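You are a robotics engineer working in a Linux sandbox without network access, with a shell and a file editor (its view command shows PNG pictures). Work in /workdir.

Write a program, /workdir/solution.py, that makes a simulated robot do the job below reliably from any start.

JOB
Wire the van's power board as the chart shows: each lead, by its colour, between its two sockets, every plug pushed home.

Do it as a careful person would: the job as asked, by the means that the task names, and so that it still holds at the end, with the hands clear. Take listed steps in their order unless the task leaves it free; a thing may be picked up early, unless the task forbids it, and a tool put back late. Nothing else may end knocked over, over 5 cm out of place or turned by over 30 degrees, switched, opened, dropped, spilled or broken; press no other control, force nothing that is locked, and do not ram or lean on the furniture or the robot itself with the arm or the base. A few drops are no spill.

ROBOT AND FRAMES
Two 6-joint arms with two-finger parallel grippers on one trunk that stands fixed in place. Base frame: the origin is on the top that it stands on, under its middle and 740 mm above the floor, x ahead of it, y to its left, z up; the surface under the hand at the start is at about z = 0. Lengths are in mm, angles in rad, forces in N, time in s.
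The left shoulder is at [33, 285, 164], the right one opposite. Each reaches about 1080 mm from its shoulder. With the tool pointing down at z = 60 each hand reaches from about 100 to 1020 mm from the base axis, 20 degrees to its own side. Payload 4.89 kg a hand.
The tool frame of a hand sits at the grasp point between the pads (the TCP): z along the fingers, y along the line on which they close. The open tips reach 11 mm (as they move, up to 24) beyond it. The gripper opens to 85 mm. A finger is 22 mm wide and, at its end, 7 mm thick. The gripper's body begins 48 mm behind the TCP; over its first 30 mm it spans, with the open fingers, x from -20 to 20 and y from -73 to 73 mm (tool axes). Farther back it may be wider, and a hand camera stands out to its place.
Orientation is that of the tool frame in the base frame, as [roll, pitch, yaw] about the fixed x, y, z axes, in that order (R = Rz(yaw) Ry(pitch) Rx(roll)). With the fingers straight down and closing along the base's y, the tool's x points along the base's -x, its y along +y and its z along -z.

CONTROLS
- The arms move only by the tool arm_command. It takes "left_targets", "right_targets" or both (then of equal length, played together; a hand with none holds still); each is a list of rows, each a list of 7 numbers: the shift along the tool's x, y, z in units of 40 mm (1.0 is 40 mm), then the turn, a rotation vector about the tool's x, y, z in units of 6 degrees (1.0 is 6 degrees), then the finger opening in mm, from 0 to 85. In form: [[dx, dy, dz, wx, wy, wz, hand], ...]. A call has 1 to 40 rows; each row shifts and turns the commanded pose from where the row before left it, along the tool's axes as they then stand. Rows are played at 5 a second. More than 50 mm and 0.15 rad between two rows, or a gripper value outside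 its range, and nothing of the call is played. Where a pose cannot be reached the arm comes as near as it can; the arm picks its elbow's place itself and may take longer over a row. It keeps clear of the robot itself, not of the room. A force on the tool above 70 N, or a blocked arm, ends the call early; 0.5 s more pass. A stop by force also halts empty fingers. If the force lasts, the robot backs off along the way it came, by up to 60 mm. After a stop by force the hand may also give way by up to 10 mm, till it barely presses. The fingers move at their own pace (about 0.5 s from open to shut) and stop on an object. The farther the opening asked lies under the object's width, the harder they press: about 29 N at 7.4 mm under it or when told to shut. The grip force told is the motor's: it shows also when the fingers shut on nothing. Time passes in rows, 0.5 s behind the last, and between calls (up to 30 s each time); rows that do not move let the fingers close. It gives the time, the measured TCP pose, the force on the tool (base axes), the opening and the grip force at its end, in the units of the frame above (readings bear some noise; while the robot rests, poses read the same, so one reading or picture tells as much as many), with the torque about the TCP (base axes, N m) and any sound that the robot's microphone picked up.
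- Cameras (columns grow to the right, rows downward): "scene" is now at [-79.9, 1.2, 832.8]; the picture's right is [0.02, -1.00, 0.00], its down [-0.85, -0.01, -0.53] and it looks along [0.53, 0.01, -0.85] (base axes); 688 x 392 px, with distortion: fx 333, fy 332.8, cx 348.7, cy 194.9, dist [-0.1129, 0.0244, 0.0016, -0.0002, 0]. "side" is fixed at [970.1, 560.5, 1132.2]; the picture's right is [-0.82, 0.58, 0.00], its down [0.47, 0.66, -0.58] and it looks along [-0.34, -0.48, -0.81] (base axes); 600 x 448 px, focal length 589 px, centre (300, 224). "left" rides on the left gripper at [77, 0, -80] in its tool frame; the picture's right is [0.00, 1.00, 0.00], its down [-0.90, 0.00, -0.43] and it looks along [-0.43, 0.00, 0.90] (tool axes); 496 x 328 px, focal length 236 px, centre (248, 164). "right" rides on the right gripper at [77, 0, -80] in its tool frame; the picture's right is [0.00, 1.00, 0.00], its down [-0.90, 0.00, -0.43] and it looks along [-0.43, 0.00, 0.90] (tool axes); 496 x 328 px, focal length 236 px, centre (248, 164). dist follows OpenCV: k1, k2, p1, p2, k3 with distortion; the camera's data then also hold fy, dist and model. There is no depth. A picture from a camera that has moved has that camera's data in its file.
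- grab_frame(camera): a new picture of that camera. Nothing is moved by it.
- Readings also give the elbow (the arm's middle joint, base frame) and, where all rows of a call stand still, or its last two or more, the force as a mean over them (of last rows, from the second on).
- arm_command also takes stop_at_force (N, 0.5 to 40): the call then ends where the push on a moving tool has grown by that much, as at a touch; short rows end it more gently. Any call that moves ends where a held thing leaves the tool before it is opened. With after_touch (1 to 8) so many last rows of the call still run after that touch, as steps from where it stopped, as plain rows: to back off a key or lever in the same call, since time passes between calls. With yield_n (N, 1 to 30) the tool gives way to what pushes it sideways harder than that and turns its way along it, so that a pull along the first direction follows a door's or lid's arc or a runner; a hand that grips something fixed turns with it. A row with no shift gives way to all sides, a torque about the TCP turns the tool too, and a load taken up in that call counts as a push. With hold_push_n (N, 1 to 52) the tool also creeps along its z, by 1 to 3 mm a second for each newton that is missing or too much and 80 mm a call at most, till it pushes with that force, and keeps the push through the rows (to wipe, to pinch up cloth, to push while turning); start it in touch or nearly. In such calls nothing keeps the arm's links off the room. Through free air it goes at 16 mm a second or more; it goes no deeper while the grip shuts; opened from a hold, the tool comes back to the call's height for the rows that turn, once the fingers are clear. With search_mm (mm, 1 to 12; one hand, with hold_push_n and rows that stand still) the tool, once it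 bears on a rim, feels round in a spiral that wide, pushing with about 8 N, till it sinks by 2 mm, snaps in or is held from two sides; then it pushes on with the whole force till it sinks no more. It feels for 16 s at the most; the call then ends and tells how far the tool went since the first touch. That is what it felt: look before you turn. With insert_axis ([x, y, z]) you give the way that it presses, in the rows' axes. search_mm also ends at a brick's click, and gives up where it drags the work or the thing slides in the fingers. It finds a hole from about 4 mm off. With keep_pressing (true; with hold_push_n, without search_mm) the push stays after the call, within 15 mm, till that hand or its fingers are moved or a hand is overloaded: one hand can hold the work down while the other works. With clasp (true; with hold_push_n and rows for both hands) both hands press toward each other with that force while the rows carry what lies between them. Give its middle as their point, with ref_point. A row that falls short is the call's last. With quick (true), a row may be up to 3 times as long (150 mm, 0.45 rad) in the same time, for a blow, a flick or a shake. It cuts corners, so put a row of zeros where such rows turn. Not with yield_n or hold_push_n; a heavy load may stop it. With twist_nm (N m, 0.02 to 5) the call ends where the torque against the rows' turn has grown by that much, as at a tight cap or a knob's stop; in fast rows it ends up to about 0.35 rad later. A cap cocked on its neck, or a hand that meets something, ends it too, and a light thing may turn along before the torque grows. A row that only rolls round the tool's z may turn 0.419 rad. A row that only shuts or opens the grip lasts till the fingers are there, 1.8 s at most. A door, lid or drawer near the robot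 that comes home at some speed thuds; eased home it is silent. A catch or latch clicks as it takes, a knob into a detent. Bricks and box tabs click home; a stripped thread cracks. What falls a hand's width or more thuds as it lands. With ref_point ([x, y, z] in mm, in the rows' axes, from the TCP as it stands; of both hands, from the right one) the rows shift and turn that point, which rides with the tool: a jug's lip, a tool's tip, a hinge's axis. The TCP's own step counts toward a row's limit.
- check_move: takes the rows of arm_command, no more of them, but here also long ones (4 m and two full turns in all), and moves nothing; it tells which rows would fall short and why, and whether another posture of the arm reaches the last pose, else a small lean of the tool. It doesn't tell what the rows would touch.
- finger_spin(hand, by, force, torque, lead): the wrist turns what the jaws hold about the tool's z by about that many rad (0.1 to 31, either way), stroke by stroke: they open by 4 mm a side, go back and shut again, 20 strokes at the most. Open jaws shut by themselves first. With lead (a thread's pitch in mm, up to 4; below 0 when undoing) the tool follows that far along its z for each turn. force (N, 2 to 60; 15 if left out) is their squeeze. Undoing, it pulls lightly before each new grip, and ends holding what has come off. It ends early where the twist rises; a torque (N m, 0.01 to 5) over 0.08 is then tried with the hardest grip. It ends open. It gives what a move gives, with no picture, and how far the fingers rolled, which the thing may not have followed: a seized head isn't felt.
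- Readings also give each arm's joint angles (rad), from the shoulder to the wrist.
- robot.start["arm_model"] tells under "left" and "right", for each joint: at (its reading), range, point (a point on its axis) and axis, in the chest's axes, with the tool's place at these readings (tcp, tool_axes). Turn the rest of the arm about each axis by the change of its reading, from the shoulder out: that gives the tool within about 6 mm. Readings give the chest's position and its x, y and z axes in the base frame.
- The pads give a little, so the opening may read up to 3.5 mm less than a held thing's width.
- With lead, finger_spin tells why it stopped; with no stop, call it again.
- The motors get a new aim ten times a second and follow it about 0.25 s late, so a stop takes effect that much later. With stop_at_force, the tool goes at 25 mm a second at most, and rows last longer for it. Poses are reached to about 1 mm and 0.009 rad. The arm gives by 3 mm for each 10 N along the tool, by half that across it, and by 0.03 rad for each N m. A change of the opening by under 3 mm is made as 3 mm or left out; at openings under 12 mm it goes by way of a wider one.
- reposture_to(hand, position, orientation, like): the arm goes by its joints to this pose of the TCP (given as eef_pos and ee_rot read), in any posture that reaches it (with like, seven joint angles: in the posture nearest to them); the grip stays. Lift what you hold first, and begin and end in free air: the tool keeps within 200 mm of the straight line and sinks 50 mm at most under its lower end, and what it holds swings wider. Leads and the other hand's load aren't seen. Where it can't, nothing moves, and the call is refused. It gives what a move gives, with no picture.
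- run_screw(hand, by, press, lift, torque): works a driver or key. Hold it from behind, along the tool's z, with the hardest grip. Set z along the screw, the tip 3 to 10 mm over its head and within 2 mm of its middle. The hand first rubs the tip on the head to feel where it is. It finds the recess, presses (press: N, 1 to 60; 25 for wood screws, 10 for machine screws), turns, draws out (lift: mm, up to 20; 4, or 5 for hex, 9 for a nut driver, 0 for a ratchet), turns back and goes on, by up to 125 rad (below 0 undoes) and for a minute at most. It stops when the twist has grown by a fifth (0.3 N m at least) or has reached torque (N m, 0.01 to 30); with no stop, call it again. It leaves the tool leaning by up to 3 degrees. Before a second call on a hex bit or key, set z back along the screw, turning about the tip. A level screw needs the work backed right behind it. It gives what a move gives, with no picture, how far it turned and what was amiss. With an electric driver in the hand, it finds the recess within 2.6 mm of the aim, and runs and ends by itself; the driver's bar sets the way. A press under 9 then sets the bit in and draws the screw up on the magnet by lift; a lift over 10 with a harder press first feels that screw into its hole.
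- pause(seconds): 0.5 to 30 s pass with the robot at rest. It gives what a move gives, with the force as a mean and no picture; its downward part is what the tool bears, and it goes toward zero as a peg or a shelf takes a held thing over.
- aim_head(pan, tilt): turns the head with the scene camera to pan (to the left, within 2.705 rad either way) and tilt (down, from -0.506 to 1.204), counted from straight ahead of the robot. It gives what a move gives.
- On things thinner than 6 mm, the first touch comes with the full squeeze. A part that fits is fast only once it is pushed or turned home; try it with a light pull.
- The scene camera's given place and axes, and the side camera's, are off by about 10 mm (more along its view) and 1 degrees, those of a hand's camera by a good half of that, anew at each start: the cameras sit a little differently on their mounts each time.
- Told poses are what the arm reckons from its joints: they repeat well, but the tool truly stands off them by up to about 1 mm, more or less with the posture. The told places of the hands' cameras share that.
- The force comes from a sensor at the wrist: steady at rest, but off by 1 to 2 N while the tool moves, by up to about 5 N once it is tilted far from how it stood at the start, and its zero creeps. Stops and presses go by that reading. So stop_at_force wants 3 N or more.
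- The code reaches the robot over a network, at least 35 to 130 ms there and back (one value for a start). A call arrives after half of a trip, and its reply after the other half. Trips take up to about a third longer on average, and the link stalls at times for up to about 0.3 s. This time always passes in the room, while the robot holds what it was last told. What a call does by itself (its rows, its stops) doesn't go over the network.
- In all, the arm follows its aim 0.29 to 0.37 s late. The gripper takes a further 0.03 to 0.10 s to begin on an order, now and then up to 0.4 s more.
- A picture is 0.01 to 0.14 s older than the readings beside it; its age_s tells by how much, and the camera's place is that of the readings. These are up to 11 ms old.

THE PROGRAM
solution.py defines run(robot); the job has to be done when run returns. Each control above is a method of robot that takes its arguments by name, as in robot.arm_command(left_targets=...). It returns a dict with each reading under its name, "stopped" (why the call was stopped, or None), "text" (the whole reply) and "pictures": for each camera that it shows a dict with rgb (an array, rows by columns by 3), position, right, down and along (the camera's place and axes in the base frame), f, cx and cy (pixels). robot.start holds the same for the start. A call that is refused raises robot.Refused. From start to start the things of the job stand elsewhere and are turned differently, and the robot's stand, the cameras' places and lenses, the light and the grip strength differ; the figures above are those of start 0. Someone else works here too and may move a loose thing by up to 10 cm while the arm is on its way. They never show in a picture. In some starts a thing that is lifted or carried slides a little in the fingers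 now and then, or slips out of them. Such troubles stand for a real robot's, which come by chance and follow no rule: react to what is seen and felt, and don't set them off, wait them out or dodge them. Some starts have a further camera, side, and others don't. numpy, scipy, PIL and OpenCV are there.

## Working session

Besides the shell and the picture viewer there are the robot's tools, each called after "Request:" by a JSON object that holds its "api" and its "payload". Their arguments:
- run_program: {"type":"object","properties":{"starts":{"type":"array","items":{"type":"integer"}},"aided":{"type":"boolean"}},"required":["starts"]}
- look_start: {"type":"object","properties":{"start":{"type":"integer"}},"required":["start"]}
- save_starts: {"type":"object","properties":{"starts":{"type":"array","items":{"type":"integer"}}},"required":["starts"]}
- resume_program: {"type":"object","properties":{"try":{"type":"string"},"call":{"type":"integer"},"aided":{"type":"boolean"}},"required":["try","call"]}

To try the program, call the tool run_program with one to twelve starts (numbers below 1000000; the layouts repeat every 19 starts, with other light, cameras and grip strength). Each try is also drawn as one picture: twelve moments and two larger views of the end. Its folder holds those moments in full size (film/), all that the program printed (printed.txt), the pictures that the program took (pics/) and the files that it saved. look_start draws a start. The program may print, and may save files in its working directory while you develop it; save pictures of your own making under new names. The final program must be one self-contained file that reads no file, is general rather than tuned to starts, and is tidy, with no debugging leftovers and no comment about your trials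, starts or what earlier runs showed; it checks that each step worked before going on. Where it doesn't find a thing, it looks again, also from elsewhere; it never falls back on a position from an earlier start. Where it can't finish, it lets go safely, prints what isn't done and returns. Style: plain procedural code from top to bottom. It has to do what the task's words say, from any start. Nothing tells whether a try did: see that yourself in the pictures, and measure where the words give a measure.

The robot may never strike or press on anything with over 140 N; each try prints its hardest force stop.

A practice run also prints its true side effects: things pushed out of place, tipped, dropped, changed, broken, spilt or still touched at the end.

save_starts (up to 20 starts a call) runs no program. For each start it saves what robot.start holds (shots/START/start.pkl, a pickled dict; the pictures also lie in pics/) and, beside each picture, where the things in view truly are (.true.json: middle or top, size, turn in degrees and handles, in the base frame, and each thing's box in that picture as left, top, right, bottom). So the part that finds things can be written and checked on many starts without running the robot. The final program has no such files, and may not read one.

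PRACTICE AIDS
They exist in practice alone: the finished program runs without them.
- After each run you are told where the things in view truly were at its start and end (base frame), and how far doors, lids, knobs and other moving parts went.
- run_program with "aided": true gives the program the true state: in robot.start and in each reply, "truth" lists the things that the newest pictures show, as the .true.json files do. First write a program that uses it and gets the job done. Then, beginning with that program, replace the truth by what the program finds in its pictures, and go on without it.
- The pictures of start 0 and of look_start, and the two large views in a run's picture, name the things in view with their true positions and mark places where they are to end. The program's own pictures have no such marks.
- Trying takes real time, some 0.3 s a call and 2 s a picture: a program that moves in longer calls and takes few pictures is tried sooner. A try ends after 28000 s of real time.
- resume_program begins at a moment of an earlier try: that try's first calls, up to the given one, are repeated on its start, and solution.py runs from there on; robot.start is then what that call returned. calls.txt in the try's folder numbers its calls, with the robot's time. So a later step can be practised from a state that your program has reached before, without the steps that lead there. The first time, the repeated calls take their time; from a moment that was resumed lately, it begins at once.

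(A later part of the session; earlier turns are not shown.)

```bash
cd /workdir && wc -l parts/*.py && cat parts/10_base.py parts/20_board.py
```

```text
  376 parts/10_base.py
  124 parts/20_board.py
   90 parts/30_chart.py
  165 parts/40_plugs.py
  243 parts/50_leads.py
  199 parts/60_insert.py
  107 parts/70_run.py
 1304 total
"""Wire the power board as its chart shows.

One hand lifts a lead by a plug, the other takes the plug that then hangs
free, and each pushes its plug into its socket.  Lengths in mm, angles in rad.
"""
import itertools
from types import SimpleNamespace

import cv2
import numpy as np
from scipy import ndimage
from scipy.optimize import least_squares
from scipy.spatial.transform import Rotation

HANDS = ("left", "right")
OTHER = {"left": "right", "right": "left"}
SIDE = {"left": 1, "right": -1}
UP = np.array([0.0, 0.0, 1.0])
DEG = np.pi / 180

# The board, from the middle of its fuse box: sockets, and blocks as
# x from, x to, y from, y to, top.
SOCKETS = {
    "LOAD": (-114, -106, 67), "CHARGE": (-56, -106, 67),
    "SOLAR": (36, -97, 40), "METER": (116, -97, 40),
    "IN": (-60, -26, 42), "A": (-60, 26, 42), "B": (0, -26, 42),
    "C": (0, 26, 42), "D": (60, -26, 42), "E": (60, 26, 42),
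    "FAN": (-112, 94, 40), "LAMP": (-36, 94, 40),
    "PUMP": (40, 94, 40), "PHONE": (116, 94, 40),
}
PLATE = (-152, 163, -166, 168, 12)
MODULES = [(-141, -8, -154, -80, 67), (13, 74, -154, -79, 40), (89, 150, -154, -79, 40),
           (-98, 110, -48, 48, 42), (-138, -77, 80, 156, 40), (-62, -1, 80, 156, 40),
           (14, 74, 80, 156, 40), (90, 150, 80, 156, 40)]
BLOCKS = [PLATE, *MODULES, (-58, -22, 112, 148, 58), (22, 50, 122, 144, 48), (-82, 94, -2, 2, 45)]
RING_RADII = (3.75, 8.25)
TABLE_X = (170.0, 720.0)  # from before the robot's stand to the table's front edge

# A plug, along its axis from the middle of its body; the pin points forward.
PLUG_RADIUS, BODY_HALF, PIN_TIP, SLEEVE_END = 7.0, 14.5, 23.5, -24.5
CABLE_LENGTH, CABLE_BEND, CABLE_SPAN = 354.0, 22.0, 300.0
LOOP_REACH = 110.0  # how far to one side of its sockets a wired lead's slack comes down

# The chart's sheet, and the place and scale of the board's plan on it.
CHART_WIDTH, CHART_HEIGHT, CHART_SLOPE = 420.0, 306.0, 60 * DEG
PLAN_MIDDLE, PLAN_SCALE = np.array([-70.75, 146.0, 0.0]), 0.762

# The middle of each colour's range of hues at middling brightness and half its width, in degrees.
HUES = {"red": (-1, 13), "orange": (24, 12), "yellow": (54, 18),
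        "green": (128, 30), "blue": (221, 29), "purple": (281, 29)}
COLOURS = (*HUES, "white")

# A hand's pose is (x, y, z, yaw, tilt): the place of the shut finger tips, the
# bearing of the camera's side of the hand, and how far the fingers point that
# way from straight down.  The fingers always close along a level line.
TIPS = np.array([0.0, 0.0, 24.0])
LENS = np.array([77.0, 0.0, -80.0])
LENS_TILT = 25.4 * DEG
PICK_TILT = 60 * DEG
PLUG_TILT = PICK_TILT - 90 * DEG
CARRY_HEIGHT = 260.0  # clears the arches of plugged cables
HAND_BALLS = np.array([  # x, y, z in the tool frame, and radius
    (0, 0, -5, 16), (0, 30, -35, 18), (0, -30, -35, 18), (0, 45, -62, 22), (0, -45, -62, 22),
    (0, 0, -65, 24), (0, 0, -120, 42), (0, 0, -160, 44), (0, 0, -200, 44), (0, 0, -245, 50),
    (-44, 12, -97, 16), (-44, -12, -97, 16), (80, 10, -97, 20), (80, -10, -97, 20)], float)


class Trouble(Exception):
    """A step did not work."""


# ---------------------------------------------------------------- geometry

def unit(v):
    return np.asarray(v, float) / np.linalg.norm(v, axis=-1, keepdims=True)


def level(bearing):
    return np.array([np.cos(bearing), np.sin(bearing), 0.0])


def bearing_of(v):
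    return np.arctan2(v[1], v[0])


def wrap(angle):
    return (angle + np.pi) % (2 * np.pi) - np.pi


def turned(yaw):
    return Rotation.from_rotvec(yaw * UP).as_matrix()


def tool_axes(yaw, tilt):
    x = np.cos(tilt) * level(yaw) + np.sin(tilt) * UP
    z = np.sin(tilt) * level(yaw) - np.cos(tilt) * UP
    return np.column_stack([x, level(yaw - np.pi / 2), z])


def tool_frame(pose):
    axes = tool_axes(pose[3], pose[4])
    return pose[:3] - axes @ TIPS, axes


def pose_with(tool_point, place, yaw, tilt):
    """The pose that brings a point of the tool frame to a place."""
    return np.r_[place + tool_axes(yaw, tilt) @ (TIPS - tool_point), yaw, tilt]


def viewing_pose(target, distance, yaw, tilt):
    """The pose that shows a target in the part of the picture that the fingers leave free."""
    sight = tool_axes(yaw, tilt - LENS_TILT + 10 * DEG)[:, 2]
    return pose_with(LENS, target - distance * sight, yaw, tilt)


def shifted(pose, shift):
    return pose + np.r_[shift, 0, 0]


def on_board(job, points):
    return job.board[:3] + np.asarray(points, float) @ turned(job.board[3]).T


def grip_point(grip, along):
    """A point on a held plug's axis, in the tool frame."""
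    return grip.centre + along * np.array([np.cos(grip.angle), 0, np.sin(grip.angle)])


def held_point(job, hand, pose, along):
    tcp, axes = tool_frame(pose)
    return tcp + axes @ grip_point(job.held[hand], along)


def plugged_ends(job):
    return [name for name, colour in job.plugged.items() if colour == job.colour]


def chart_axes(chart):
    """Right, up the slope and out of the sheet, for a chart at (x, y, yaw) of its foot."""
    slope = np.sin(CHART_SLOPE) * UP - np.cos(CHART_SLOPE) * level(chart[2])
    right = level(chart[2] + np.pi / 2)
    return np.column_stack([right, slope, np.cross(right, slope)])


# ---------------------------------------------------------------- reach and clearance

def arm_posture(job, hand, pose):
    """The six joint angles for a pose and balls that fill the arm, or None out of reach."""
    upper, fore, offset, wrist_link, tool_length = 425.0, 392.0, 134.0, 100.0, 242.0
    side, base = SIDE[hand], job.base[hand]
    tcp, axes = tool_frame(pose)
    wrist = tcp - tool_length * axes[:, 2]
    radius = np.hypot(*(wrist - base)[:2])
    if radius < 1.5 * offset:
        return None
    pan = bearing_of(wrist - base) + side * np.arcsin(offset / radius)
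    ahead, inward = level(pan), level(pan - side * np.pi / 2)
    link = unit(side * np.cross(inward, axes[:, 2]))
    knuckle = wrist - wrist_link * link
    out, high = (knuckle - base) @ ahead, knuckle[2] - base[2]
    cosine = (out ** 2 + high ** 2 - upper ** 2 - fore ** 2) / (2 * upper * fore)
    if abs(cosine) > 0.97:
        return None
    bend = np.arccos(cosine)
    lift = np.arctan2(out, high) - np.arctan2(fore * np.sin(bend), upper + fore * cosine)
    joints = np.array([-side * pan, lift, bend, lift + bend + np.arctan2(link[2], link @ ahead),
                       np.arccos(inward @ axes[:, 2]),
                       side * np.arctan2(-link @ axes[:, 1], -link @ axes[:, 0])])
    low, top = job.limits[hand].T
    if np.any(joints < low + 0.08) or np.any(joints > top - 0.08) or np.sin(joints[4]) < 0.3:
        return None
    elbow = base + upper * (np.sin(lift) * ahead + np.cos(lift) * UP)
    links = [(base + 138 * inward, elbow + 138 * inward, 40, 43),
             (elbow + 150 * inward, elbow, 4, 64),
             (elbow + 7 * inward, knuckle - 127 * inward, 12, 44),
             (knuckle - 140 * inward, knuckle, 4, 48), (knuckle - 20 * link, wrist, 4, 48)]
    balls = [np.c_[np.linspace(a, b, n), np.full(n, r)] for a, b, n, r in links]
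    return joints, np.vstack(balls + [np.c_[tcp + HAND_BALLS[:, :3] @ axes.T, HAND_BALLS[:, 3]]])


def box_distance(points, low, high):
    return np.linalg.norm(points - np.clip(points, low, high), axis=-1)


def board_distance(job, points):
    local = (points - job.board[:3]) @ turned(job.board[3])
    return np.min([box_distance(local, (x0, y0, -50), (x1, y1, top))
                   for x0, x1, y0, y1, top in BLOCKS], axis=0)


def chart_distance(job, points):
    local = (points - np.r_[job.chart[:2], 0]) @ chart_axes(job.chart)
    half = CHART_WIDTH / 2 + job.chart_doubt
    return box_distance(local, (-half, 0, -4), (half, CHART_HEIGHT, 0))


def clearance(job, poses):
    """The room to spare round the arms in these poses; below 0 they come too near something."""
    room, arms = [], []
    for hand, pose in poses.items():
        posture = arm_posture(job, hand, pose)
        if posture is None:
            return -1000.0
        centres, radii = posture[1][:, :3], posture[1][:, 3]
        arms.append((centres, radii))
        room.append(chart_distance(job, centres) - radii - 3)
        room.append(centres[:, 2] - radii)
        if job.board is not None:
            room.append(board_distance(job, centres) - radii)
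        for name in job.plugged:
            foot = on_board(job, SOCKETS[name])
            between_fingers = np.linalg.norm(foot[:2] - pose[:2]) < 12
            if not between_fingers:
                room.append(box_distance(centres, foot, foot + 30 * UP) - radii - PLUG_RADIUS)
    if len(arms) == 2:
        (a, a_radii), (b, b_radii) = arms
        room.append(np.linalg.norm(a[:, None] - b, axis=2) - a_radii[:, None] - b_radii - 30)
    return min(r.min() for r in room)


def slack(job, poses):
    """How much farther the plugs of the lead in hand could part before its cable is taut."""
    ends = [held_point(job, hand, poses[hand], -40) for hand in job.held]
    ends += [on_board(job, SOCKETS[name]) + 55 * UP for name in plugged_ends(job)]
    return CABLE_SPAN - (np.linalg.norm(ends[0] - ends[1]) if len(ends) == 2 else 0)


# ---------------------------------------------------------------- moving

def measured_frame(job, hand):
    return (np.array(job.reading[hand + "_eef_pos"], float),
            Rotation.from_euler("xyz", job.reading[hand + "_ee_rot"]).as_matrix())


def unwound(job, hand, pose):
    """The pose with its yaw counted so that the wrist never turns through its end stop."""
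    posture = arm_posture(job, hand, pose)
    near = np.pi if posture is None else np.pi + SIDE[hand] * (posture[0][5] - posture[0][0])
    return np.r_[pose[:3], near + wrap(pose[3] - near), pose[4]]


def adopt_measured_pose(job, hand):
    tcp, axes = job.aim[hand] = measured_frame(job, hand)
    yaw = bearing_of(axes[:, 1]) + np.pi / 2
    tilt = np.arctan2(axes[:, 2] @ level(yaw), -axes[2, 2])
    job.pose[hand] = unwound(job, hand, np.r_[tcp + axes @ TIPS, yaw, tilt])


def true_up(job, hand):
    """Reckon further moves from where a hand that rests in free air is measured to be."""
    job.aim[hand] = measured_frame(job, hand)[0], job.aim[hand][1]


def steps_between(job, start, goals, step, eased=False):
    """Poses of both hands, about a step apart, on the straight way to the goals."""
    start = {h: unwound(job, h, start[h]) for h in HANDS}
    change = {h: unwound(job, h, goals.get(h, start[h])) - start[h] for h in HANDS}
    length = max(max(np.linalg.norm(c[:3]) / step, np.hypot(c[3], c[4]) / 0.13)
                 for c in change.values())
    count = max(1, int(np.ceil(length * (1.5 if eased else 1))))
    shares = np.arange(1, count + 1) / count
    if eased:
        shares = shares ** 2 * (3 - 2 * shares)
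    return [{h: start[h] + s * change[h] for h in HANDS} for s in shares]


def way_is_clear(job, stations):
    here = dict(job.pose)
    least_room, least_slack = min(0, clearance(job, here) - 2), min(0, slack(job, here) - 2)
    for goals in stations:
        steps = steps_between(job, here, goals, 25)
        if any(slack(job, poses) < least_slack or clearance(job, poses) < least_room
               for poses in reversed(steps)):
            return False
        here = steps[-1]
    return True


def play(job, steps, hands, **options):
    """Send poses to the arms as rows; give the reason if that was stopped."""
    for first in range(0, len(steps), 40):
        rows = {hand + "_targets": [] for hand in hands}
        for poses, hand in itertools.product(steps[first:first + 40], hands):
            (tcp, axes), aim = job.aim[hand], tool_frame(poses[hand])
            turn = Rotation.from_matrix(axes.T @ aim[1]).as_rotvec()
            row = np.r_[(aim[0] - tcp) @ axes / 40, turn / (6 * DEG), job.opening[hand]]
            rows[hand + "_targets"].append(row.tolist())
            job.aim[hand], job.pose[hand] = aim, poses[hand]
        job.reading = job.robot.arm_command(**rows, **options)
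        job.snapped |= "snap" in job.reading["text"]
        stopped = job.reading["stopped"]
        short = any(np.linalg.norm(measured_frame(job, h)[0] - job.aim[h][0]) > 15 for h in hands)
        if stopped or short:
            for hand in hands:
                adopt_measured_pose(job, hand)
            return stopped or "the arm fell short"
    return None


def move(job, *stations, step=40, eased=False, **options):
    """Move straight through stations, each a dict of poses by hand."""
    steps = [dict(job.pose)]
    for goals in stations:
        steps += steps_between(job, steps[-1], goals, step, eased)
    hands = [h for h in HANDS if any(h in goals for goals in stations)]
    return play(job, steps[1:], hands, **options)


def raised(pose, height=CARRY_HEIGHT):
    return shifted(pose, max(0, height - pose[2]) * UP)


def possible_ways(job, goals):
    """Lists of stations that lead to the goals, over the top unless these are near; plain ones first."""
    if not job.plugged or all(np.linalg.norm((p - job.pose[h])[:2]) < 90 for h, p in goals.items()):
        yield [goals]
    for height in (CARRY_HEIGHT, 150):
        rise, over = ({h: raised(poses[h], height) for h in goals} for poses in (job.pose, goals))
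        yield [rise, over, goals]
        for back, lean in itertools.product((0, 80, 160, -80), (1, 0)):
            yield [rise, *({h: p * (1, 1, 1, 1, lean) - (back, 0, 0, 0, 0) for h, p in poses.items()}
                           for poses in (rise, over)), over, goals]
        yield [rise, {h: rest_pose(job, h) for h in goals}, over, goals]
    random = np.random.default_rng(0)
    for _ in range(60):
        detour = {h: (unwound(job, h, p) + job.pose[h]) / 2 + random.normal(0, (90, 90, 60, 0.6, 0.4))
                  for h, p in goals.items()}
        yield [rise, {h: raised(p, 150) for h, p in detour.items()}, over, goals]


def find_way(job, goals):
    if clearance(job, goals) < 0 or clearance(job, {**job.pose, **goals}) < min(0, clearance(job, job.pose)):
        return None
    return next((way for way in possible_ways(job, goals) if way_is_clear(job, way)), None)


def travel(job, goals, **options):
    if all(np.allclose(unwound(job, h, pose), job.pose[h]) for h, pose in goals.items()):
        return
    way = find_way(job, goals)
    if way is None:
        raise Trouble("no clear way for the arms")
    stopped = move(job, *way, **options)
    if stopped:
        raise Trouble(stopped)


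def set_fingers(job, hand, opening):
    job.opening[hand] = opening
    play(job, [dict(job.pose)], [hand])
    return job.reading[hand + "_gripper_width"]


def rest_pose(job, hand):
    return np.r_[job.base[hand][:2] + (440, -SIDE[hand] * 40), 280, np.pi, 0]


def new_job(robot):
    """Everything that is known about the robot and the work, filled in as it goes on."""
    start = robot.start
    job = SimpleNamespace(
        robot=robot, reading=start, pose={}, aim={}, base={}, limits={},
        opening={h: 85.0 for h in HANDS}, mount={h: np.zeros(6) for h in HANDS},
        balance={h: np.ones(3) for h in HANDS},
        board=None, chart=np.array([300.0, 0.0, 0.0]), chart_doubt=100.0,
        random=np.random.default_rng(0), wiring=None, overviews=[],
        colour=None, plugged={}, loose=set(), held={}, snapped=False,
        retries={name: 0 for name in SOCKETS})
    for hand in HANDS:
        model = start["arm_model"][hand]
        job.base[hand] = np.add(model["point"][0], start["chest position"])
        job.limits[hand] = np.delete(np.array(model["range"]), 2, axis=0)
        adopt_measured_pose(job, hand)
    return job


# ---------------------------------------------------------------- pictures

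def view_of(picture, mount):
    """A picture with its camera's place, corrected by how the camera sits on its mount."""
    axes = np.column_stack([picture["right"], picture["down"], picture["along"]])
    return SimpleNamespace(
        picture=picture, rgb=picture["rgb"], f=picture["f"],
        centre=np.array([picture["cx"], picture["cy"]]) - 0.5,
        position=picture["position"] + axes @ mount[:3],
        axes=axes @ Rotation.from_rotvec(mount[3:]).as_matrix())


def look(job, hand):
    picture = job.robot.grab_frame(camera=hand)["pictures"][hand]
    return view_of({**picture, "rgb": np.float32(picture["rgb"] * job.balance[hand])}, job.mount[hand])


def look_from(job, hand, poses):
    """A view from the first of the poses that the hand can get to, or None."""
    for pose in poses:
        if find_way(job, {hand: pose}):
            travel(job, {hand: pose})
            return look(job, hand)
    return None


def project(view, points):
    local = (points - view.position) @ view.axes
    return local[..., :2] / np.maximum(local[..., 2:], 1) * view.f + view.centre


def sample(image, pixels):
    """The image's values at a two-dimensional array of pixel places."""
    return cv2.remap(image, np.clip(pixels, -9, 9999).astype(np.float32), None, cv2.INTER_LINEAR)


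def level_grid(middle, half_x, half_y, step):
    xs, ys = (np.arange(-half, half + step / 2, step) for half in (half_x, half_y))
    return middle + np.stack(np.meshgrid(xs, ys, [0.0], indexing="ij"), -1)[:, :, 0]


def peak(scores):
    return np.unravel_index(np.argmax(scores), scores.shape)


# ---------------------------------------------------------------- the board

def ring_scores(view, middle, half_x, half_y, step):
    """How much each place of a level grid looks like a socket's two rings."""
    radius = np.linalg.norm(level_grid(0, 10, 10, step), axis=2)
    blur = max(0.7, 0.8 * np.linalg.norm(middle - view.position) / view.f)
    rings = sum(np.exp(-((radius - r) / blur) ** 2) for r in RING_RADII).astype(np.float32)
    grid = level_grid(middle, half_x + 10, half_y + 10, step)
    flat = sample(view.rgb.min(axis=2).astype(np.float32), project(view, grid))
    rings -= rings.mean()
    variance = cv2.blur(flat ** 2, rings.shape) - cv2.blur(flat, rings.shape) ** 2
    scores = cv2.filter2D(flat, -1, rings / (rings.std() * rings.size)) / np.sqrt(variance + 30)
    rim = len(rings) // 2
    return scores[rim:-rim, rim:-rim]


def board_in(view):
    """The rough (x, y, z, yaw) of the board from the pattern of its sockets, or None."""
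    low = np.array([s for s in SOCKETS.values() if s[2] < 50], float)
    middle = np.array([500.0, 0.0, low[:, 2].mean()])
    scores = cv2.dilate(ring_scores(view, middle, 400, 600, 1.0), np.ones((5, 5)))
    scores = cv2.GaussianBlur(np.maximum(scores, 0) ** 2, (0, 0), 1)[::2, ::2]
    places = level_grid(middle * (1, 1, 0), 400, 600, 2.0)
    best, board = 0.2, None
    for yaw in np.arange(-60, 60, 1.5) * DEG:
        shifts = np.rint((low @ turned(yaw).T)[:, :2] / 2).astype(int)
        total = sum(np.roll(scores, -shift, axis=(0, 1)) for shift in shifts) / len(low)
        if total.max() > best:
            best, board = total.max(), np.r_[places[peak(total)], yaw]
    return board


def rings_in(job, view, reach):
    """The sockets that show within reach of where they should be, as (name, pixel)."""
    step, slack = 0.25, 12
    places = {name: on_board(job, socket) for name, socket in SOCKETS.items()}
    scores = {name: ring_scores(view, place, reach, reach, step) for name, place in places.items()}
    together = sum(np.maximum(s, 0) ** 3 for s in scores.values())
    row, column = peak(cv2.GaussianBlur(together, (0, 0), 4))
    window = np.s_[max(row - slack, 0):row + slack, max(column - slack, 0):column + slack]
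    offsets = level_grid(0, reach, reach, step)[window]
    return [(name, project(view, places[name] + offsets[peak(s[window])]))
            for name, s in scores.items() if s[window].max() > 0.55]


def fit_board_and_mounts(job, pictures):
    """Fit the board's place and both cameras' mounts to the sockets in (hand, picture) pairs.

    Each picture gets a small shift of its own, for the arm's error in that posture.
    """
    def misfit(values, seen):
        job.board, job.mount = values[:4], dict(zip(HANDS, values[4:16].reshape(2, 6)))
        errors = [values[2:3] / 5, values[4:16] / np.tile([40, 40, 60, 0.07, 0.07, 0.07], 2), values[16:] / 5]
        for (hand, picture), rings, shift in zip(pictures, seen, values[16:].reshape(-1, 3)):
            if rings:
                places = on_board(job, [SOCKETS[name] for name, _ in rings]) + shift
                pixels = project(view_of(picture, job.mount[hand]), places)
                errors.append((pixels - [pixel for _, pixel in rings]).ravel())
        return np.concatenate(errors)

    for reach in (30, 10, 4):
        seen = [rings_in(job, view_of(p, job.mount[hand]), reach) for hand, p in pictures]
        guess = np.r_[job.board, job.mount["left"], job.mount["right"], np.zeros(3 * len(pictures))]
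        fit = least_squares(misfit, guess, args=(seen,), loss="soft_l1", f_scale=0.5, x_scale="jac")
        errors = misfit(fit.x, seen)
    good = [hand for (hand, _), rings in zip(pictures, seen) if len(rings) >= 6]
    return all(good.count(hand) >= 3 for hand in HANDS) and np.median(np.abs(errors)) < 0.4


def balance_colours(job, pictures):
    """Take out each camera's colour cast, going by the grey table beside the board."""
    table = on_board(job, np.vstack([level_grid(np.array([0, y, 0]), 150, 30, 5.0) for y in (-215, 215)]))
    for hand in HANDS:
        views = [view_of(picture, job.mount[hand]) for h, picture in pictures if h == hand]
        greys = np.vstack([sample(view.rgb, project(view, table)) for view in views])
        grey = np.median(greys[greys.min(axis=2) > 50], axis=0)
        job.balance[hand] = np.clip(grey.mean() / grey, 0.8, 1.25)
```

```bash
cd /workdir && cat parts/30_chart.py parts/40_plugs.py
```

```text
# ---------------------------------------------------------------- the chart

def on_chart(chart, board_points):
    """Where the chart's plan shows points of the board."""
    x, y = board_points[..., 0], board_points[..., 1]
    on_sheet = PLAN_MIDDLE + PLAN_SCALE * np.stack([y, -x, 0 * x], -1)
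    return np.r_[chart[:2], 0] + on_sheet @ chart_axes(chart).T


def chart_in(view):
    """The (x, y, yaw) of the chart's foot from the pale boxes of its plan, or None."""
    plan = level_grid(np.array([5.0, 0.0, 0.0]), 168, 178, 11.0).reshape(-1, 3)
    inside = [box_distance(plan, (x0, y0, 0), (x1, y1, 0)) == 0
              for x0, x1, y0, y1, _ in [PLATE, *MODULES]]
    pale = (~inside[0] | np.any(inside[1:], axis=0)).astype(float)
    rgb = view.rgb.astype(np.float32)
    paleness = np.clip(rgb[..., 2] / (rgb[..., 0] + 30), 0.2, 0.9)
    chart = np.array([280.0, 0.0, 0.0])
    for spread, counts, blur in (((90, 250, 0.3), (16, 84, 13), 2.5),
                                 ((16, 10, 0.08), (17, 11, 17), 1.0)):
        image, best = cv2.GaussianBlur(paleness, (0, 0), blur), -1.0
        xs, ys, yaws = (np.linspace(c - s, c + s, n) for c, s, n in zip(chart, spread, counts))
        for x, yaw in itertools.product(xs, yaws):
            points = on_chart(np.array([x, 0, yaw]), plan) + ys[:, None, None] * level(np.pi / 2)
            values = sample(image, project(view, points))
            match = values @ (pale - pale.mean()) / (values.std(axis=1) + 1e-3)
            if match.max() > best:
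                best, chart = match.max(), np.array([x, ys[match.argmax()], yaw])
    return chart if best > 0.45 * pale.std() * pale.size else None


def wiring_in(view, chart):
    """The two sockets of each colour from the dots on the chart's plan, or None."""
    dots = np.array(list(SOCKETS.values()))[:, None] + level_grid(0, 3, 3, 3.0).reshape(-1, 3)
    boxes = np.vstack([level_grid(np.array([x0 + x1, y0 + y1, 0]) / 2, 24, 30, 6.0)
                       for x0, x1, y0, y1, _ in MODULES])
    paper = np.median(sample(view.rgb, project(view, on_chart(chart, boxes))), axis=(0, 1))
    inks = np.median(sample(view.rgb, project(view, on_chart(chart, dots))), axis=1) / paper
    hue, saturation, _ = cv2.cvtColor(inks[None].astype(np.float32), cv2.COLOR_RGB2HSV)[0].T
    wiring = {colour: [] for colour in COLOURS}
    for name, h, s in zip(SOCKETS, hue, saturation):
        nearest = min(HUES, key=lambda colour: abs(wrap((HUES[colour][0] - h) * DEG)))
        wiring[nearest if s > 0.25 else "white"].append(name)
    return wiring if all(len(names) == 2 for names in wiring.values()) else None


def find_board(job):
    for hand, y in itertools.product(HANDS, (20, 150)):
        travel(job, {h: rest_pose(job, h) for h in HANDS})
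        target = np.array([490, SIDE[hand] * y, 40])
        view = look_from(job, hand, [viewing_pose(target, 380, np.pi, 15 * DEG)])
        job.board = board_in(view) if view else None
        if job.board is not None:
            return [(hand, view.picture)]
    raise Trouble("the board was not found")


def read_chart(job):
    for distance, hand in itertools.product((400, 360), HANDS):
        travel(job, {OTHER[hand]: rest_pose(job, OTHER[hand])})
        target = np.array([210, job.chart[1], 130])
        view = look_from(job, hand, [viewing_pose(target, distance, np.pi + SIDE[hand] * turn * DEG,
                                                  55 * DEG) for turn in (15, 25, 35)])
        chart = chart_in(view) if view else None
        if chart is not None:
            job.chart, job.wiring = chart, wiring_in(view, chart)
            if job.wiring:
                job.chart_doubt = 0.0
                return
    raise Trouble("the chart could not be read")


def survey(job):
    """Find the board, calibrate both hand cameras on it and read the chart."""
    pictures = find_board(job)
    for distance in (270, 230, 300):
        for hand in HANDS:
            travel(job, {OTHER[hand]: rest_pose(job, OTHER[hand])})
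            target = on_board(job, (0, 0, 40))
            for turn, tilts in ((90, (45, 35, 25)), (0, (5, -5)), (-90, (-15, -5))):
                view = look_from(job, hand, [
                    viewing_pose(target, distance, np.pi + SIDE[hand] * turn * DEG, tilt * DEG)
                    for tilt in tilts])
                pictures += [(hand, view.picture)] if view else []
        if fit_board_and_mounts(job, pictures):
            balance_colours(job, pictures)
            return read_chart(job)
    raise Trouble("the sockets could not be measured")


# ---------------------------------------------------------------- finding plugs

def tint_map(rgb, colour):
    """How well each pixel agrees with a lead's colour, which light makes paler and yellower: 0 to 1."""
    hue, saturation, value = cv2.split(cv2.cvtColor(cv2.GaussianBlur(rgb, (0, 0), 0.6), cv2.COLOR_RGB2HSV))
    if colour == "white":
        return np.clip((0.4 - saturation) / 0.15, 0, 1) * np.clip((value - 15) / 30, 0, 1)
    middle, width = HUES[colour]
    off = np.abs((hue - 0.09 * (value - 150) - middle + 180) % 360 - 180)
    least = np.interp(value, (130, 240), (0.45 if middle < 90 else 0.3, 0.13))
    return np.float32(np.clip(4 - 3.5 * off / width, 0, 1) * np.clip((saturation - least) / 0.15, 0, 1)
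                      * np.clip((value - 8) / 16, 0, 1))


def plug_outline(view, centres, axes, grow):
    """Pixels round the outlines of plugs, grown by so many pixels."""
    flank = [(along, PLUG_RADIUS, 0) for along in np.linspace(-12, 12, 7)]
    sleeve = [(-20, 3.7, 0), (-23, 3.1, 0), (-28, 1.8, 0)]
    front = [(BODY_HALF, 6.2, angle) for angle in (0.7, 1.05, 1.4)]
    back = [(-BODY_HALF, 6.2, -angle) for angle in (0.45, 0.65)]
    along, radius, angle = np.array(flank + sleeve + front + back).T
    sight = centres - view.position
    grow = (grow * (sight @ view.axes[:, 2]) / view.f)[:, None]
    along = along + grow * np.sign(angle)
    radius = np.maximum(radius + grow * (angle == 0), 0)
    across = unit(np.cross(axes, sight))
    bulge = np.cross(across, axes) * -np.sign(np.sum(axes * sight, axis=1))[:, None]
    spine = (centres[:, None] + along[..., None] * axes[:, None]
             + (radius * np.sin(angle))[..., None] * bulge[:, None])
    half = (radius * np.cos(angle))[..., None] * across[:, None]
    return project(view, np.concatenate([spine + half, spine - half], axis=1))


def plug_layers(views, colour):
    """For each view an image of two colour channels, brightness and the lead's tint."""
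    layers = []
    for view in views:
        red, green, blue = cv2.split(np.log(cv2.GaussianBlur(view.rgb + np.float32(25), (0, 0), 0.6)))
        layers.append(np.dstack([red - green, green - blue, (red + green + blue) / 3,
                                 tint_map(view.rgb, colour)]))
    return layers


def plug_scores(views, layers, centres, axes, reach):
    """For each view and plug: how much of its outline is an edge with the right colour inside."""
    scores = []
    for view, layer in zip(views, layers):
        core, inner, outer = (sample(layer, plug_outline(view, centres, axes, grow))
                              for grow in (-reach - 1, -reach, reach))
        edge = np.linalg.norm((inner - outer)[..., :3], axis=2)
        uneven = np.linalg.norm(core[..., :2] - core[..., :2].mean(axis=1, keepdims=True), axis=2)
        right = core[..., 3] / (1 + uneven ** 2)
        scores.append(np.mean(right * edge / (edge + 0.2), axis=1))
    return np.array(scores)


def refine_plug(views, layers, centre, axis, freedom, spread=1.0):
    """Fit a plug's outline by a shrinking random search, within the span of the rows of freedom."""
    random = np.random.default_rng(0)
    for size in spread * np.geomspace(2.5, 0.25, 12):
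        noise = random.normal(size=(2, 200, len(freedom))) @ freedom
        centres, axes = centre + size * noise[0], unit(axis + 0.06 * size * noise[1])
        scores = plug_scores(views, layers, centres, axes, np.clip(size, 0.9, 2.0))
        best = np.argsort(scores.sum(axis=0))[-12:]
        centre, axis = centres[best].mean(axis=0), unit(axes[best].mean(axis=0))
    scores = plug_scores(views, layers, centre[None], axis[None], 1.3)[:, 0]
    return SimpleNamespace(centre=centre, axis=axis, scores=scores, score=scores.mean())


def tinted(views, layers, places):
    """Those of the places that have the lead's colour in all views."""
    for view, layer in zip(views, layers):
        pixels = project(view, places).T[::-1]
        places = places[ndimage.map_coordinates(cv2.blur(layer[..., 3], (5, 5)), pixels, order=1) > 0.5]
    return places


def search_plugs(views, layers, centres, axes, freedom, count):
    """Up to count plugs near the given centres and axes, the best first."""
    if not len(centres):
        return []
    scores = np.hstack([
        [plug_scores(views, layers, part, np.tile(axis, (len(part), 1)), 2.0).sum(axis=0) for axis in axes]
        for part in np.array_split(centres, len(centres) // 2000 + 1)])
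    plugs = []
    while len(plugs) < count and scores.max() > 0:
        which, where = peak(scores)
        plugs.append(refine_plug(views, layers, centres[where], axes[which], freedom))
        scores[:, np.linalg.norm(centres - centres[where], axis=1) < 13] = 0
    return sorted(plugs, key=lambda plug: -plug.score)


def bright_spots(view):
    """Pixels of things as narrow as a plug that are paler than what lies round them."""
    grey = cv2.GaussianBlur(view.rgb.min(axis=2).astype(np.float32), (0, 0), 0.8)
    width = int(24 * view.f / view.position[2]) | 1
    round_about = cv2.morphologyEx(grey, cv2.MORPH_OPEN, np.ones((width, width)))
    return grey > 1.06 * round_about + 10


def on_open_table(job, view, places):
    """Those of the places that are on the table, with neither board nor chart before them."""
    places = places[(places[:, 0] > TABLE_X[0]) & (places[:, 0] < TABLE_X[1])]
    for height in np.r_[0:70:10, 70:view.position[2]:20]:
        sight = view.position - places
        points = places + sight * height / sight[:, 2:]
        places = places[(board_distance(job, points) > 2) & (chart_distance(job, points) > 12)]
    return places


def lying_plugs(job, view, colour, middle, reach, least=0.55):
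    """Plugs of a colour that lie flat on the table within reach of a place."""
    centres = level_grid(np.r_[middle[:2], PLUG_RADIUS], reach, reach, 2.5).reshape(-1, 3)
    if colour == "white":
        solid = ndimage.binary_erosion(bright_spots(view), iterations=2)
        centres = centres[ndimage.map_coordinates(solid, project(view, centres).T[::-1], order=0)]
    axes = [level(bearing) for bearing in np.arange(0, 360, 12) * DEG]
    layers = plug_layers([view], colour)
    centres = on_open_table(job, view, tinted([view], layers, centres))
    plugs = search_plugs([view], layers, centres, axes, np.eye(3)[:2], 4)
    return [plug for plug in plugs if plug.score > max(least, plugs[0].score - 0.1)]


def clutter(view, plug):
    """The share of the fingers' room beside a lying plug that leads take up."""
    room = np.vstack([level_grid(np.array([0, side, -3]), 16, 4, 1.0) for side in (-16, 16)])
    pixels = project(view, plug.centre + room @ turned(bearing_of(plug.axis)).T)
    grey = sample(view.rgb.min(axis=2), pixels)
    tints = [sample(tint_map(view.rgb, colour), pixels) for colour in HUES]
    return np.max([grey > 1.2 * np.median(grey) + 10, *tints], axis=0).mean()


def hanging_plug(views, colour, middle, reach):
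    """The plug of a colour that all views show hanging at one place near a middle, or None."""
    layer = level_grid(middle, reach, reach, 3.0).reshape(-1, 3)
    centres = np.vstack([layer + height * UP for height in np.arange(-reach / 2, reach, 3.0)])
    layers = plug_layers(views, colour)
    leans = [-UP, *(unit(0.4 * level(bearing) - UP) for bearing in np.arange(0, 360, 60) * DEG)]
    plugs = search_plugs(views, layers, tinted(views, layers, centres), leans, np.eye(3), 3)
    return next((plug for plug in plugs if plug.scores.min() > 0.35), None)


def held_plug(job, hand, views):
    """The plug in a hand, from the views of that hand and of the other one, or None."""
    (tcp, axes), grip = measured_frame(job, hand), job.held[hand]
    layers = plug_layers(views, job.colour)
    side = np.sign((views[1].position - tcp) @ axes[:, 1])
    finger = np.array(list(itertools.product((-13, 13), (6 * side, 16 * side), (-50, 26))))
    hidden = np.zeros(layers[1].shape[:2], np.float32)
    cv2.fillConvexPoly(hidden, cv2.convexHull(np.int32(project(views[1], tcp + finger @ axes.T))), 1)
    may_be_plug = np.maximum(hidden, layers[1][..., 3])
    layers[1][hidden > 0, 3] = 0
    centres = tcp + (grip.centre + level_grid(0, 15, 15, 1.5).reshape(-1, 3)[:, (0, 2, 1)]) @ axes.T
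    leans = [axes @ level(grip.angle + lean)[[0, 2, 1]] for lean in np.arange(-36, 37, 6) * DEG]
    for plug in search_plugs(views, layers, centres, leans, (axes * (1, 0.15, 1)).T, 3):
        spine = plug.centre + np.linspace(-BODY_HALF, BODY_HALF, 12)[None, :, None] * plug.axis
        if plug.score > 0.2 and sample(may_be_plug, project(views[1], spine)).mean() > 0.7:
            return plug
    return None


def sits_flush(job, view, name):
    return True
```

```bash
cd /workdir && cat parts/50_leads.py
```

```text
# ---------------------------------------------------------------- picking a lead up

def grip_on(job, hand, plug):
    """How a plug lies in the plane of a hand's fingers."""
    tcp, axes = measured_frame(job, hand)
    x, _, z = plug.axis @ axes
    return SimpleNamespace(centre=(plug.centre - tcp) @ axes * (1, 0, 1),
                           angle=np.pi / 2 - np.arctan2(x, z), misses=0)


def grasp(job, hand, pose, plug):
    """Go straight to a pose and take the plug there, or else nudge aside what is in the way."""
    before, opening = job.pose[hand], job.opening[hand]
    true_up(job, hand)
    touched = move(job, {hand: pose}, step=10, stop_at_force=10)
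    blocked = np.linalg.norm((job.pose[hand] - pose)[:3]) > 3
    if touched and not blocked:
        move(job, {hand: shifted(job.pose[hand], unit((before - pose)[:3]))})
    if blocked or not 11.5 < set_fingers(job, hand, 0) < 15.2:
        set_fingers(job, hand, opening + 18)
        move(job, {hand: before}, step=10)
        raise Trouble("the fingers met something" if blocked else "the fingers missed the plug")
    job.held[hand] = grip_on(job, hand, plug)


def check_grips(job):
    lost = [hand for hand in job.held if job.reading[hand + "_gripper_width"] < 2]
    for hand in lost:
        del job.held[hand]
    if lost:
        raise Trouble("a plug slipped out of the fingers")


def lift_clear(job, hand):
    """Rise to carrying height, stepping aside wherever a cable holds the hand back."""
    for swing in (np.pi, np.pi / 2, -np.pi / 2, 0):
        low = job.pose[hand]
        if low[2] > CARRY_HEIGHT - 1 or not move(job, {hand: raised(low)}, step=10, stop_at_force=6):
            return
        eased = raised(low, job.pose[hand][2] - 30)
        move(job, {hand: eased}, step=10)
        aside = {hand: shifted(eased, 50 * level(eased[3] + swing))}
        if way_is_clear(job, [aside]):
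            move(job, aside, step=10, stop_at_force=6)
    raise Trouble("the hand is caught in a cable")


def nearer_first(job, place):
    return HANDS if place[1] > job.board[1] else HANDS[::-1]


def make_room_for(job, hand, place):
    """Park the other hand, farther off if this one is to work on its side of the table."""
    other = OTHER[hand]
    spots = [shifted(rest_pose(job, other), (-back, SIDE[other] * out, up))
             for back, out, up in ((0, 0, 0), (130, 130, 120), (170, 80, 160), (170, 30, 200))]
    if abs(spots[0][1] - place[1]) < 200:
        spots = spots[1:] + spots[:1]
    travel(job, {other: next((spot for spot in spots if find_way(job, {other: spot})), job.pose[other])})


def look_down(job, target, distance):
    """A view of a place on the table from above, or None."""
    for hand in nearer_first(job, target):
        make_room_for(job, hand, target)
        job.opening[hand] = 85
        view = look_from(job, hand, [
            viewing_pose(target, distance, np.pi + SIDE[hand] * turn * DEG, tilt * DEG)
            for tilt, turn in itertools.product((15, 0, 30, -15), (90, 60, 120, 30, 0, -45, -90))])
        if view:
            return view
    return None


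def survey_table(job, outs):
    views = [look_down(job, on_board(job, (x, side * out, 0)), 260)
             for side, out, x in itertools.product((1, -1), outs, (-80, 90))]
    job.overviews = [view for view in views if view]


def find_lead(job):
    """The plugs of the lead on the table, from a fresh close view, each with its clutter."""
    for outs in ((), (280,), (220, 400)):
        if outs:
            survey_table(job, outs)
        seen = [plug for view in job.overviews
                for plug in lying_plugs(job, view, job.colour, view.position, 260)]
        for rough in sorted(seen, key=lambda plug: -plug.score)[:2 if outs else 1]:
            view = look_down(job, rough.centre, 190)
            plugs = lying_plugs(job, view, job.colour, rough.centre, 130) if view else []
            for plug in plugs:
                plug.clutter = clutter(view, plug)
            if plugs:
                return plugs
    raise Trouble("the lead was not found")


def picking_pose(plug, turn, angle):
    """The pose that takes a lying plug at an angle to the tool's x; from pi on, from the pin's side."""
    flip = np.pi * (angle > np.pi / 2)
    tilt = angle - flip
    return np.r_[plug.centre[:2], 1 + 11 * abs(np.sin(tilt)), bearing_of(plug.axis) + turn + flip, tilt]


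def plan_pick(job, plugs):
    """The best way to pick one of the plugs: (hand, plug, turn off its axis, angle)."""
    options = []
    for hand, plug, turn, (rank, angle) in itertools.product(
            HANDS, plugs, np.array([0, 10, -10, 25, -25]) * DEG,
            enumerate(np.array([60, 30, 0, -20, 180, 210, 225]) * DEG)):
        pose = picking_pose(plug, turn, angle)
        if all(clearance(job, {hand: raised(pose, height)}) > 1 for height in (0, 100, CARRY_HEIGHT)):
            far = hand != nearer_first(job, plug.centre)[0]
            cost = rank + 7 * far + 15 * abs(turn) + 100 * plug.clutter + job.random.random()
            options.append((cost, (hand, plug, turn, angle)))
    if not options:
        raise Trouble("the plugs are out of reach")
    return min(options, key=lambda option: option[0])[1]


def pick_up(job):
    hand, plug, turn, angle = plan_pick(job, find_lead(job))
    make_room_for(job, hand, plug.centre)
    job.opening[hand] = 85
    travel(job, {hand: shifted(picking_pose(plug, turn, angle), 30 * UP)})
    plugs = lying_plugs(job, look(job, hand), job.colour, plug.centre, 8, least=0.42)
    if not plugs or plugs[0].axis @ plug.axis < 0.97:
        raise Trouble("the plug is no longer where it was")
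    pose = picking_pose(plugs[0], turn, angle)
    set_fingers(job, hand, (24 if plug.clutter < 0.05 else 19) + 20 * abs(turn))
    move(job, {hand: shifted(pose, 22 * UP)})
    grasp(job, hand, pose, plugs[0])


# ---------------------------------------------------------------- taking the second plug

def holding_pose(job, holder, spot, yaw):
    """The holder's pose that lets the free plug hang at a spot."""
    grip = job.held[holder]
    rise = np.arcsin(np.sin(grip.angle - PLUG_TILT))
    arch = rise + np.pi / 2
    ahead = -SLEEVE_END * np.cos(rise) + CABLE_BEND * (1 - np.cos(arch))
    ahead *= 1 if grip.angle < 120 * DEG else -1
    drop = CABLE_LENGTH + CABLE_BEND * (np.sin(arch) - arch) - SLEEVE_END * (1 - np.sin(rise))
    return pose_with(grip.centre, spot + ahead * level(yaw) + drop * UP, yaw, PLUG_TILT)


def facing_pose(place, yaw, back, above=0):
    return np.r_[place + back * level(yaw) + above * UP, yaw, PLUG_TILT]


def side_looks(spot, yaw):
    return [facing_pose(spot, yaw + swing * DEG, 70, 55) for swing in (-30, 30)]


def plan_hang(job, holder):
    """A spot beside the board where both hands can work: (spot, holder's pose, taker's yaw)."""
    taker, near = OTHER[holder], SIDE[nearer_first(job, job.pose[holder])[0]]
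    for side, out, height, turn, x in itertools.product(
            (near, -near), (250, 210), (210, 170, 130), np.array([90, 65, 40]) * DEG, (0, -50, 50)):
        spot, yaw = on_board(job, (x, side * out, height)), np.pi - SIDE[taker] * max(turn, 70 * DEG)
        top = holding_pose(job, holder, spot, np.pi - SIDE[holder] * turn)
        if all(clearance(job, {holder: top, taker: pose}) > 6
               for pose in [facing_pose(spot, yaw, -20), *side_looks(spot, yaw)]):
            return spot, top, yaw
    raise Trouble("there is no room to hand the lead over")


def hoist(job, holder, top):
    """Raise the lead off its place before carrying it to the pose where it is to hang."""
    make_room_for(job, holder, job.pose[holder])
    here = job.pose[holder]
    for share, angles in itertools.product((0, 0.5, 1), (here[3:], (here[3], 0), top[3:])):
        high = {holder: np.r_[here[:2] + share * (top - here)[:2], top[2], angles]}
        if way_is_clear(job, [high]):
            move(job, high, step=35, eased=True)
            break
    check_grips(job)
    travel(job, {holder: top}, step=35, eased=True)
    check_grips(job)


def carry_side_by_side(job):
    for x, turn in itertools.product((0, -40), (80, 60, 40)):
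        goals = {hand: np.r_[on_board(job, (x, SIDE[hand] * 100, 340)),
                             np.pi - SIDE[hand] * turn * DEG, PLUG_TILT] for hand in HANDS}
        if way_is_clear(job, [goals]):
            move(job, goals, step=30)
            break
    check_grips(job)


def backed(pose):
    return shifted(pose, 25 * level(pose[3]))


def taking_pose(job, taker, plug, yaw):
    """The pose that takes a hanging plug, which may lean, at the best angle for plugging it in."""
    options = []
    for swing, tilt in itertools.product(np.arange(-30, 31, 15) * DEG, np.arange(-63, -20, 3) * DEG):
        pose = np.r_[plug.centre, yaw + swing, tilt]
        if all(clearance(job, {**job.pose, taker: p}) > 1 for p in (pose, backed(pose))):
            x, y, z = plug.axis @ tool_frame(pose)[1]
            options.append((abs(np.arctan2(z, x) - PICK_TILT) + 0.3 * abs(y) + 0.15 * abs(swing), pose))
    if not options:
        raise Trouble("the hanging plug is out of reach")
    return min(options, key=lambda option: option[0])[1]


def take_free_plug(job):
    """Lift the lead till its free plug hangs, and take that with the other hand."""
    holder, = job.held
    taker = OTHER[holder]
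    spot, top, yaw = plan_hang(job, holder)
    if np.linalg.norm((top - job.pose[holder])[:3]) > 5:
        hoist(job, holder, top)
    job.opening[taker] = 85
    views = [view for view in (look_from(job, taker, [pose]) for pose in side_looks(spot, yaw)) if view]
    check_grips(job)
    plug = hanging_plug(views, job.colour, spot, 70) if len(views) > 1 else None
    if plug is None:
        raise Trouble("the hanging plug was not found")
    job.opening[taker] = 44
    travel(job, {taker: backed(taking_pose(job, taker, plug, yaw))})
    plug = hanging_plug([*views, look(job, taker)], job.colour, plug.centre, 6)
    if plug is None:
        raise Trouble("the hanging plug has moved")
    grasp(job, taker, np.r_[plug.centre, job.pose[taker][3:]], plug)
    carry_side_by_side(job)


def let_hang(job, hand):
    """Let go of one plug so that it hangs from the other hand, to be taken anew."""
    carry_side_by_side(job)
    spot, top, yaw = plan_hang(job, OTHER[hand])
    above = 25 + 50 * (1 - np.sin(job.held[hand].angle - PLUG_TILT))
    travel(job, {OTHER[hand]: top, hand: facing_pose(spot, yaw, 25, above)}, step=30)
    check_grips(job)
    del job.held[hand]
    set_fingers(job, hand, 85)
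    move(job, {hand: facing_pose(spot, yaw, 80, above + 20)}, step=20)
```

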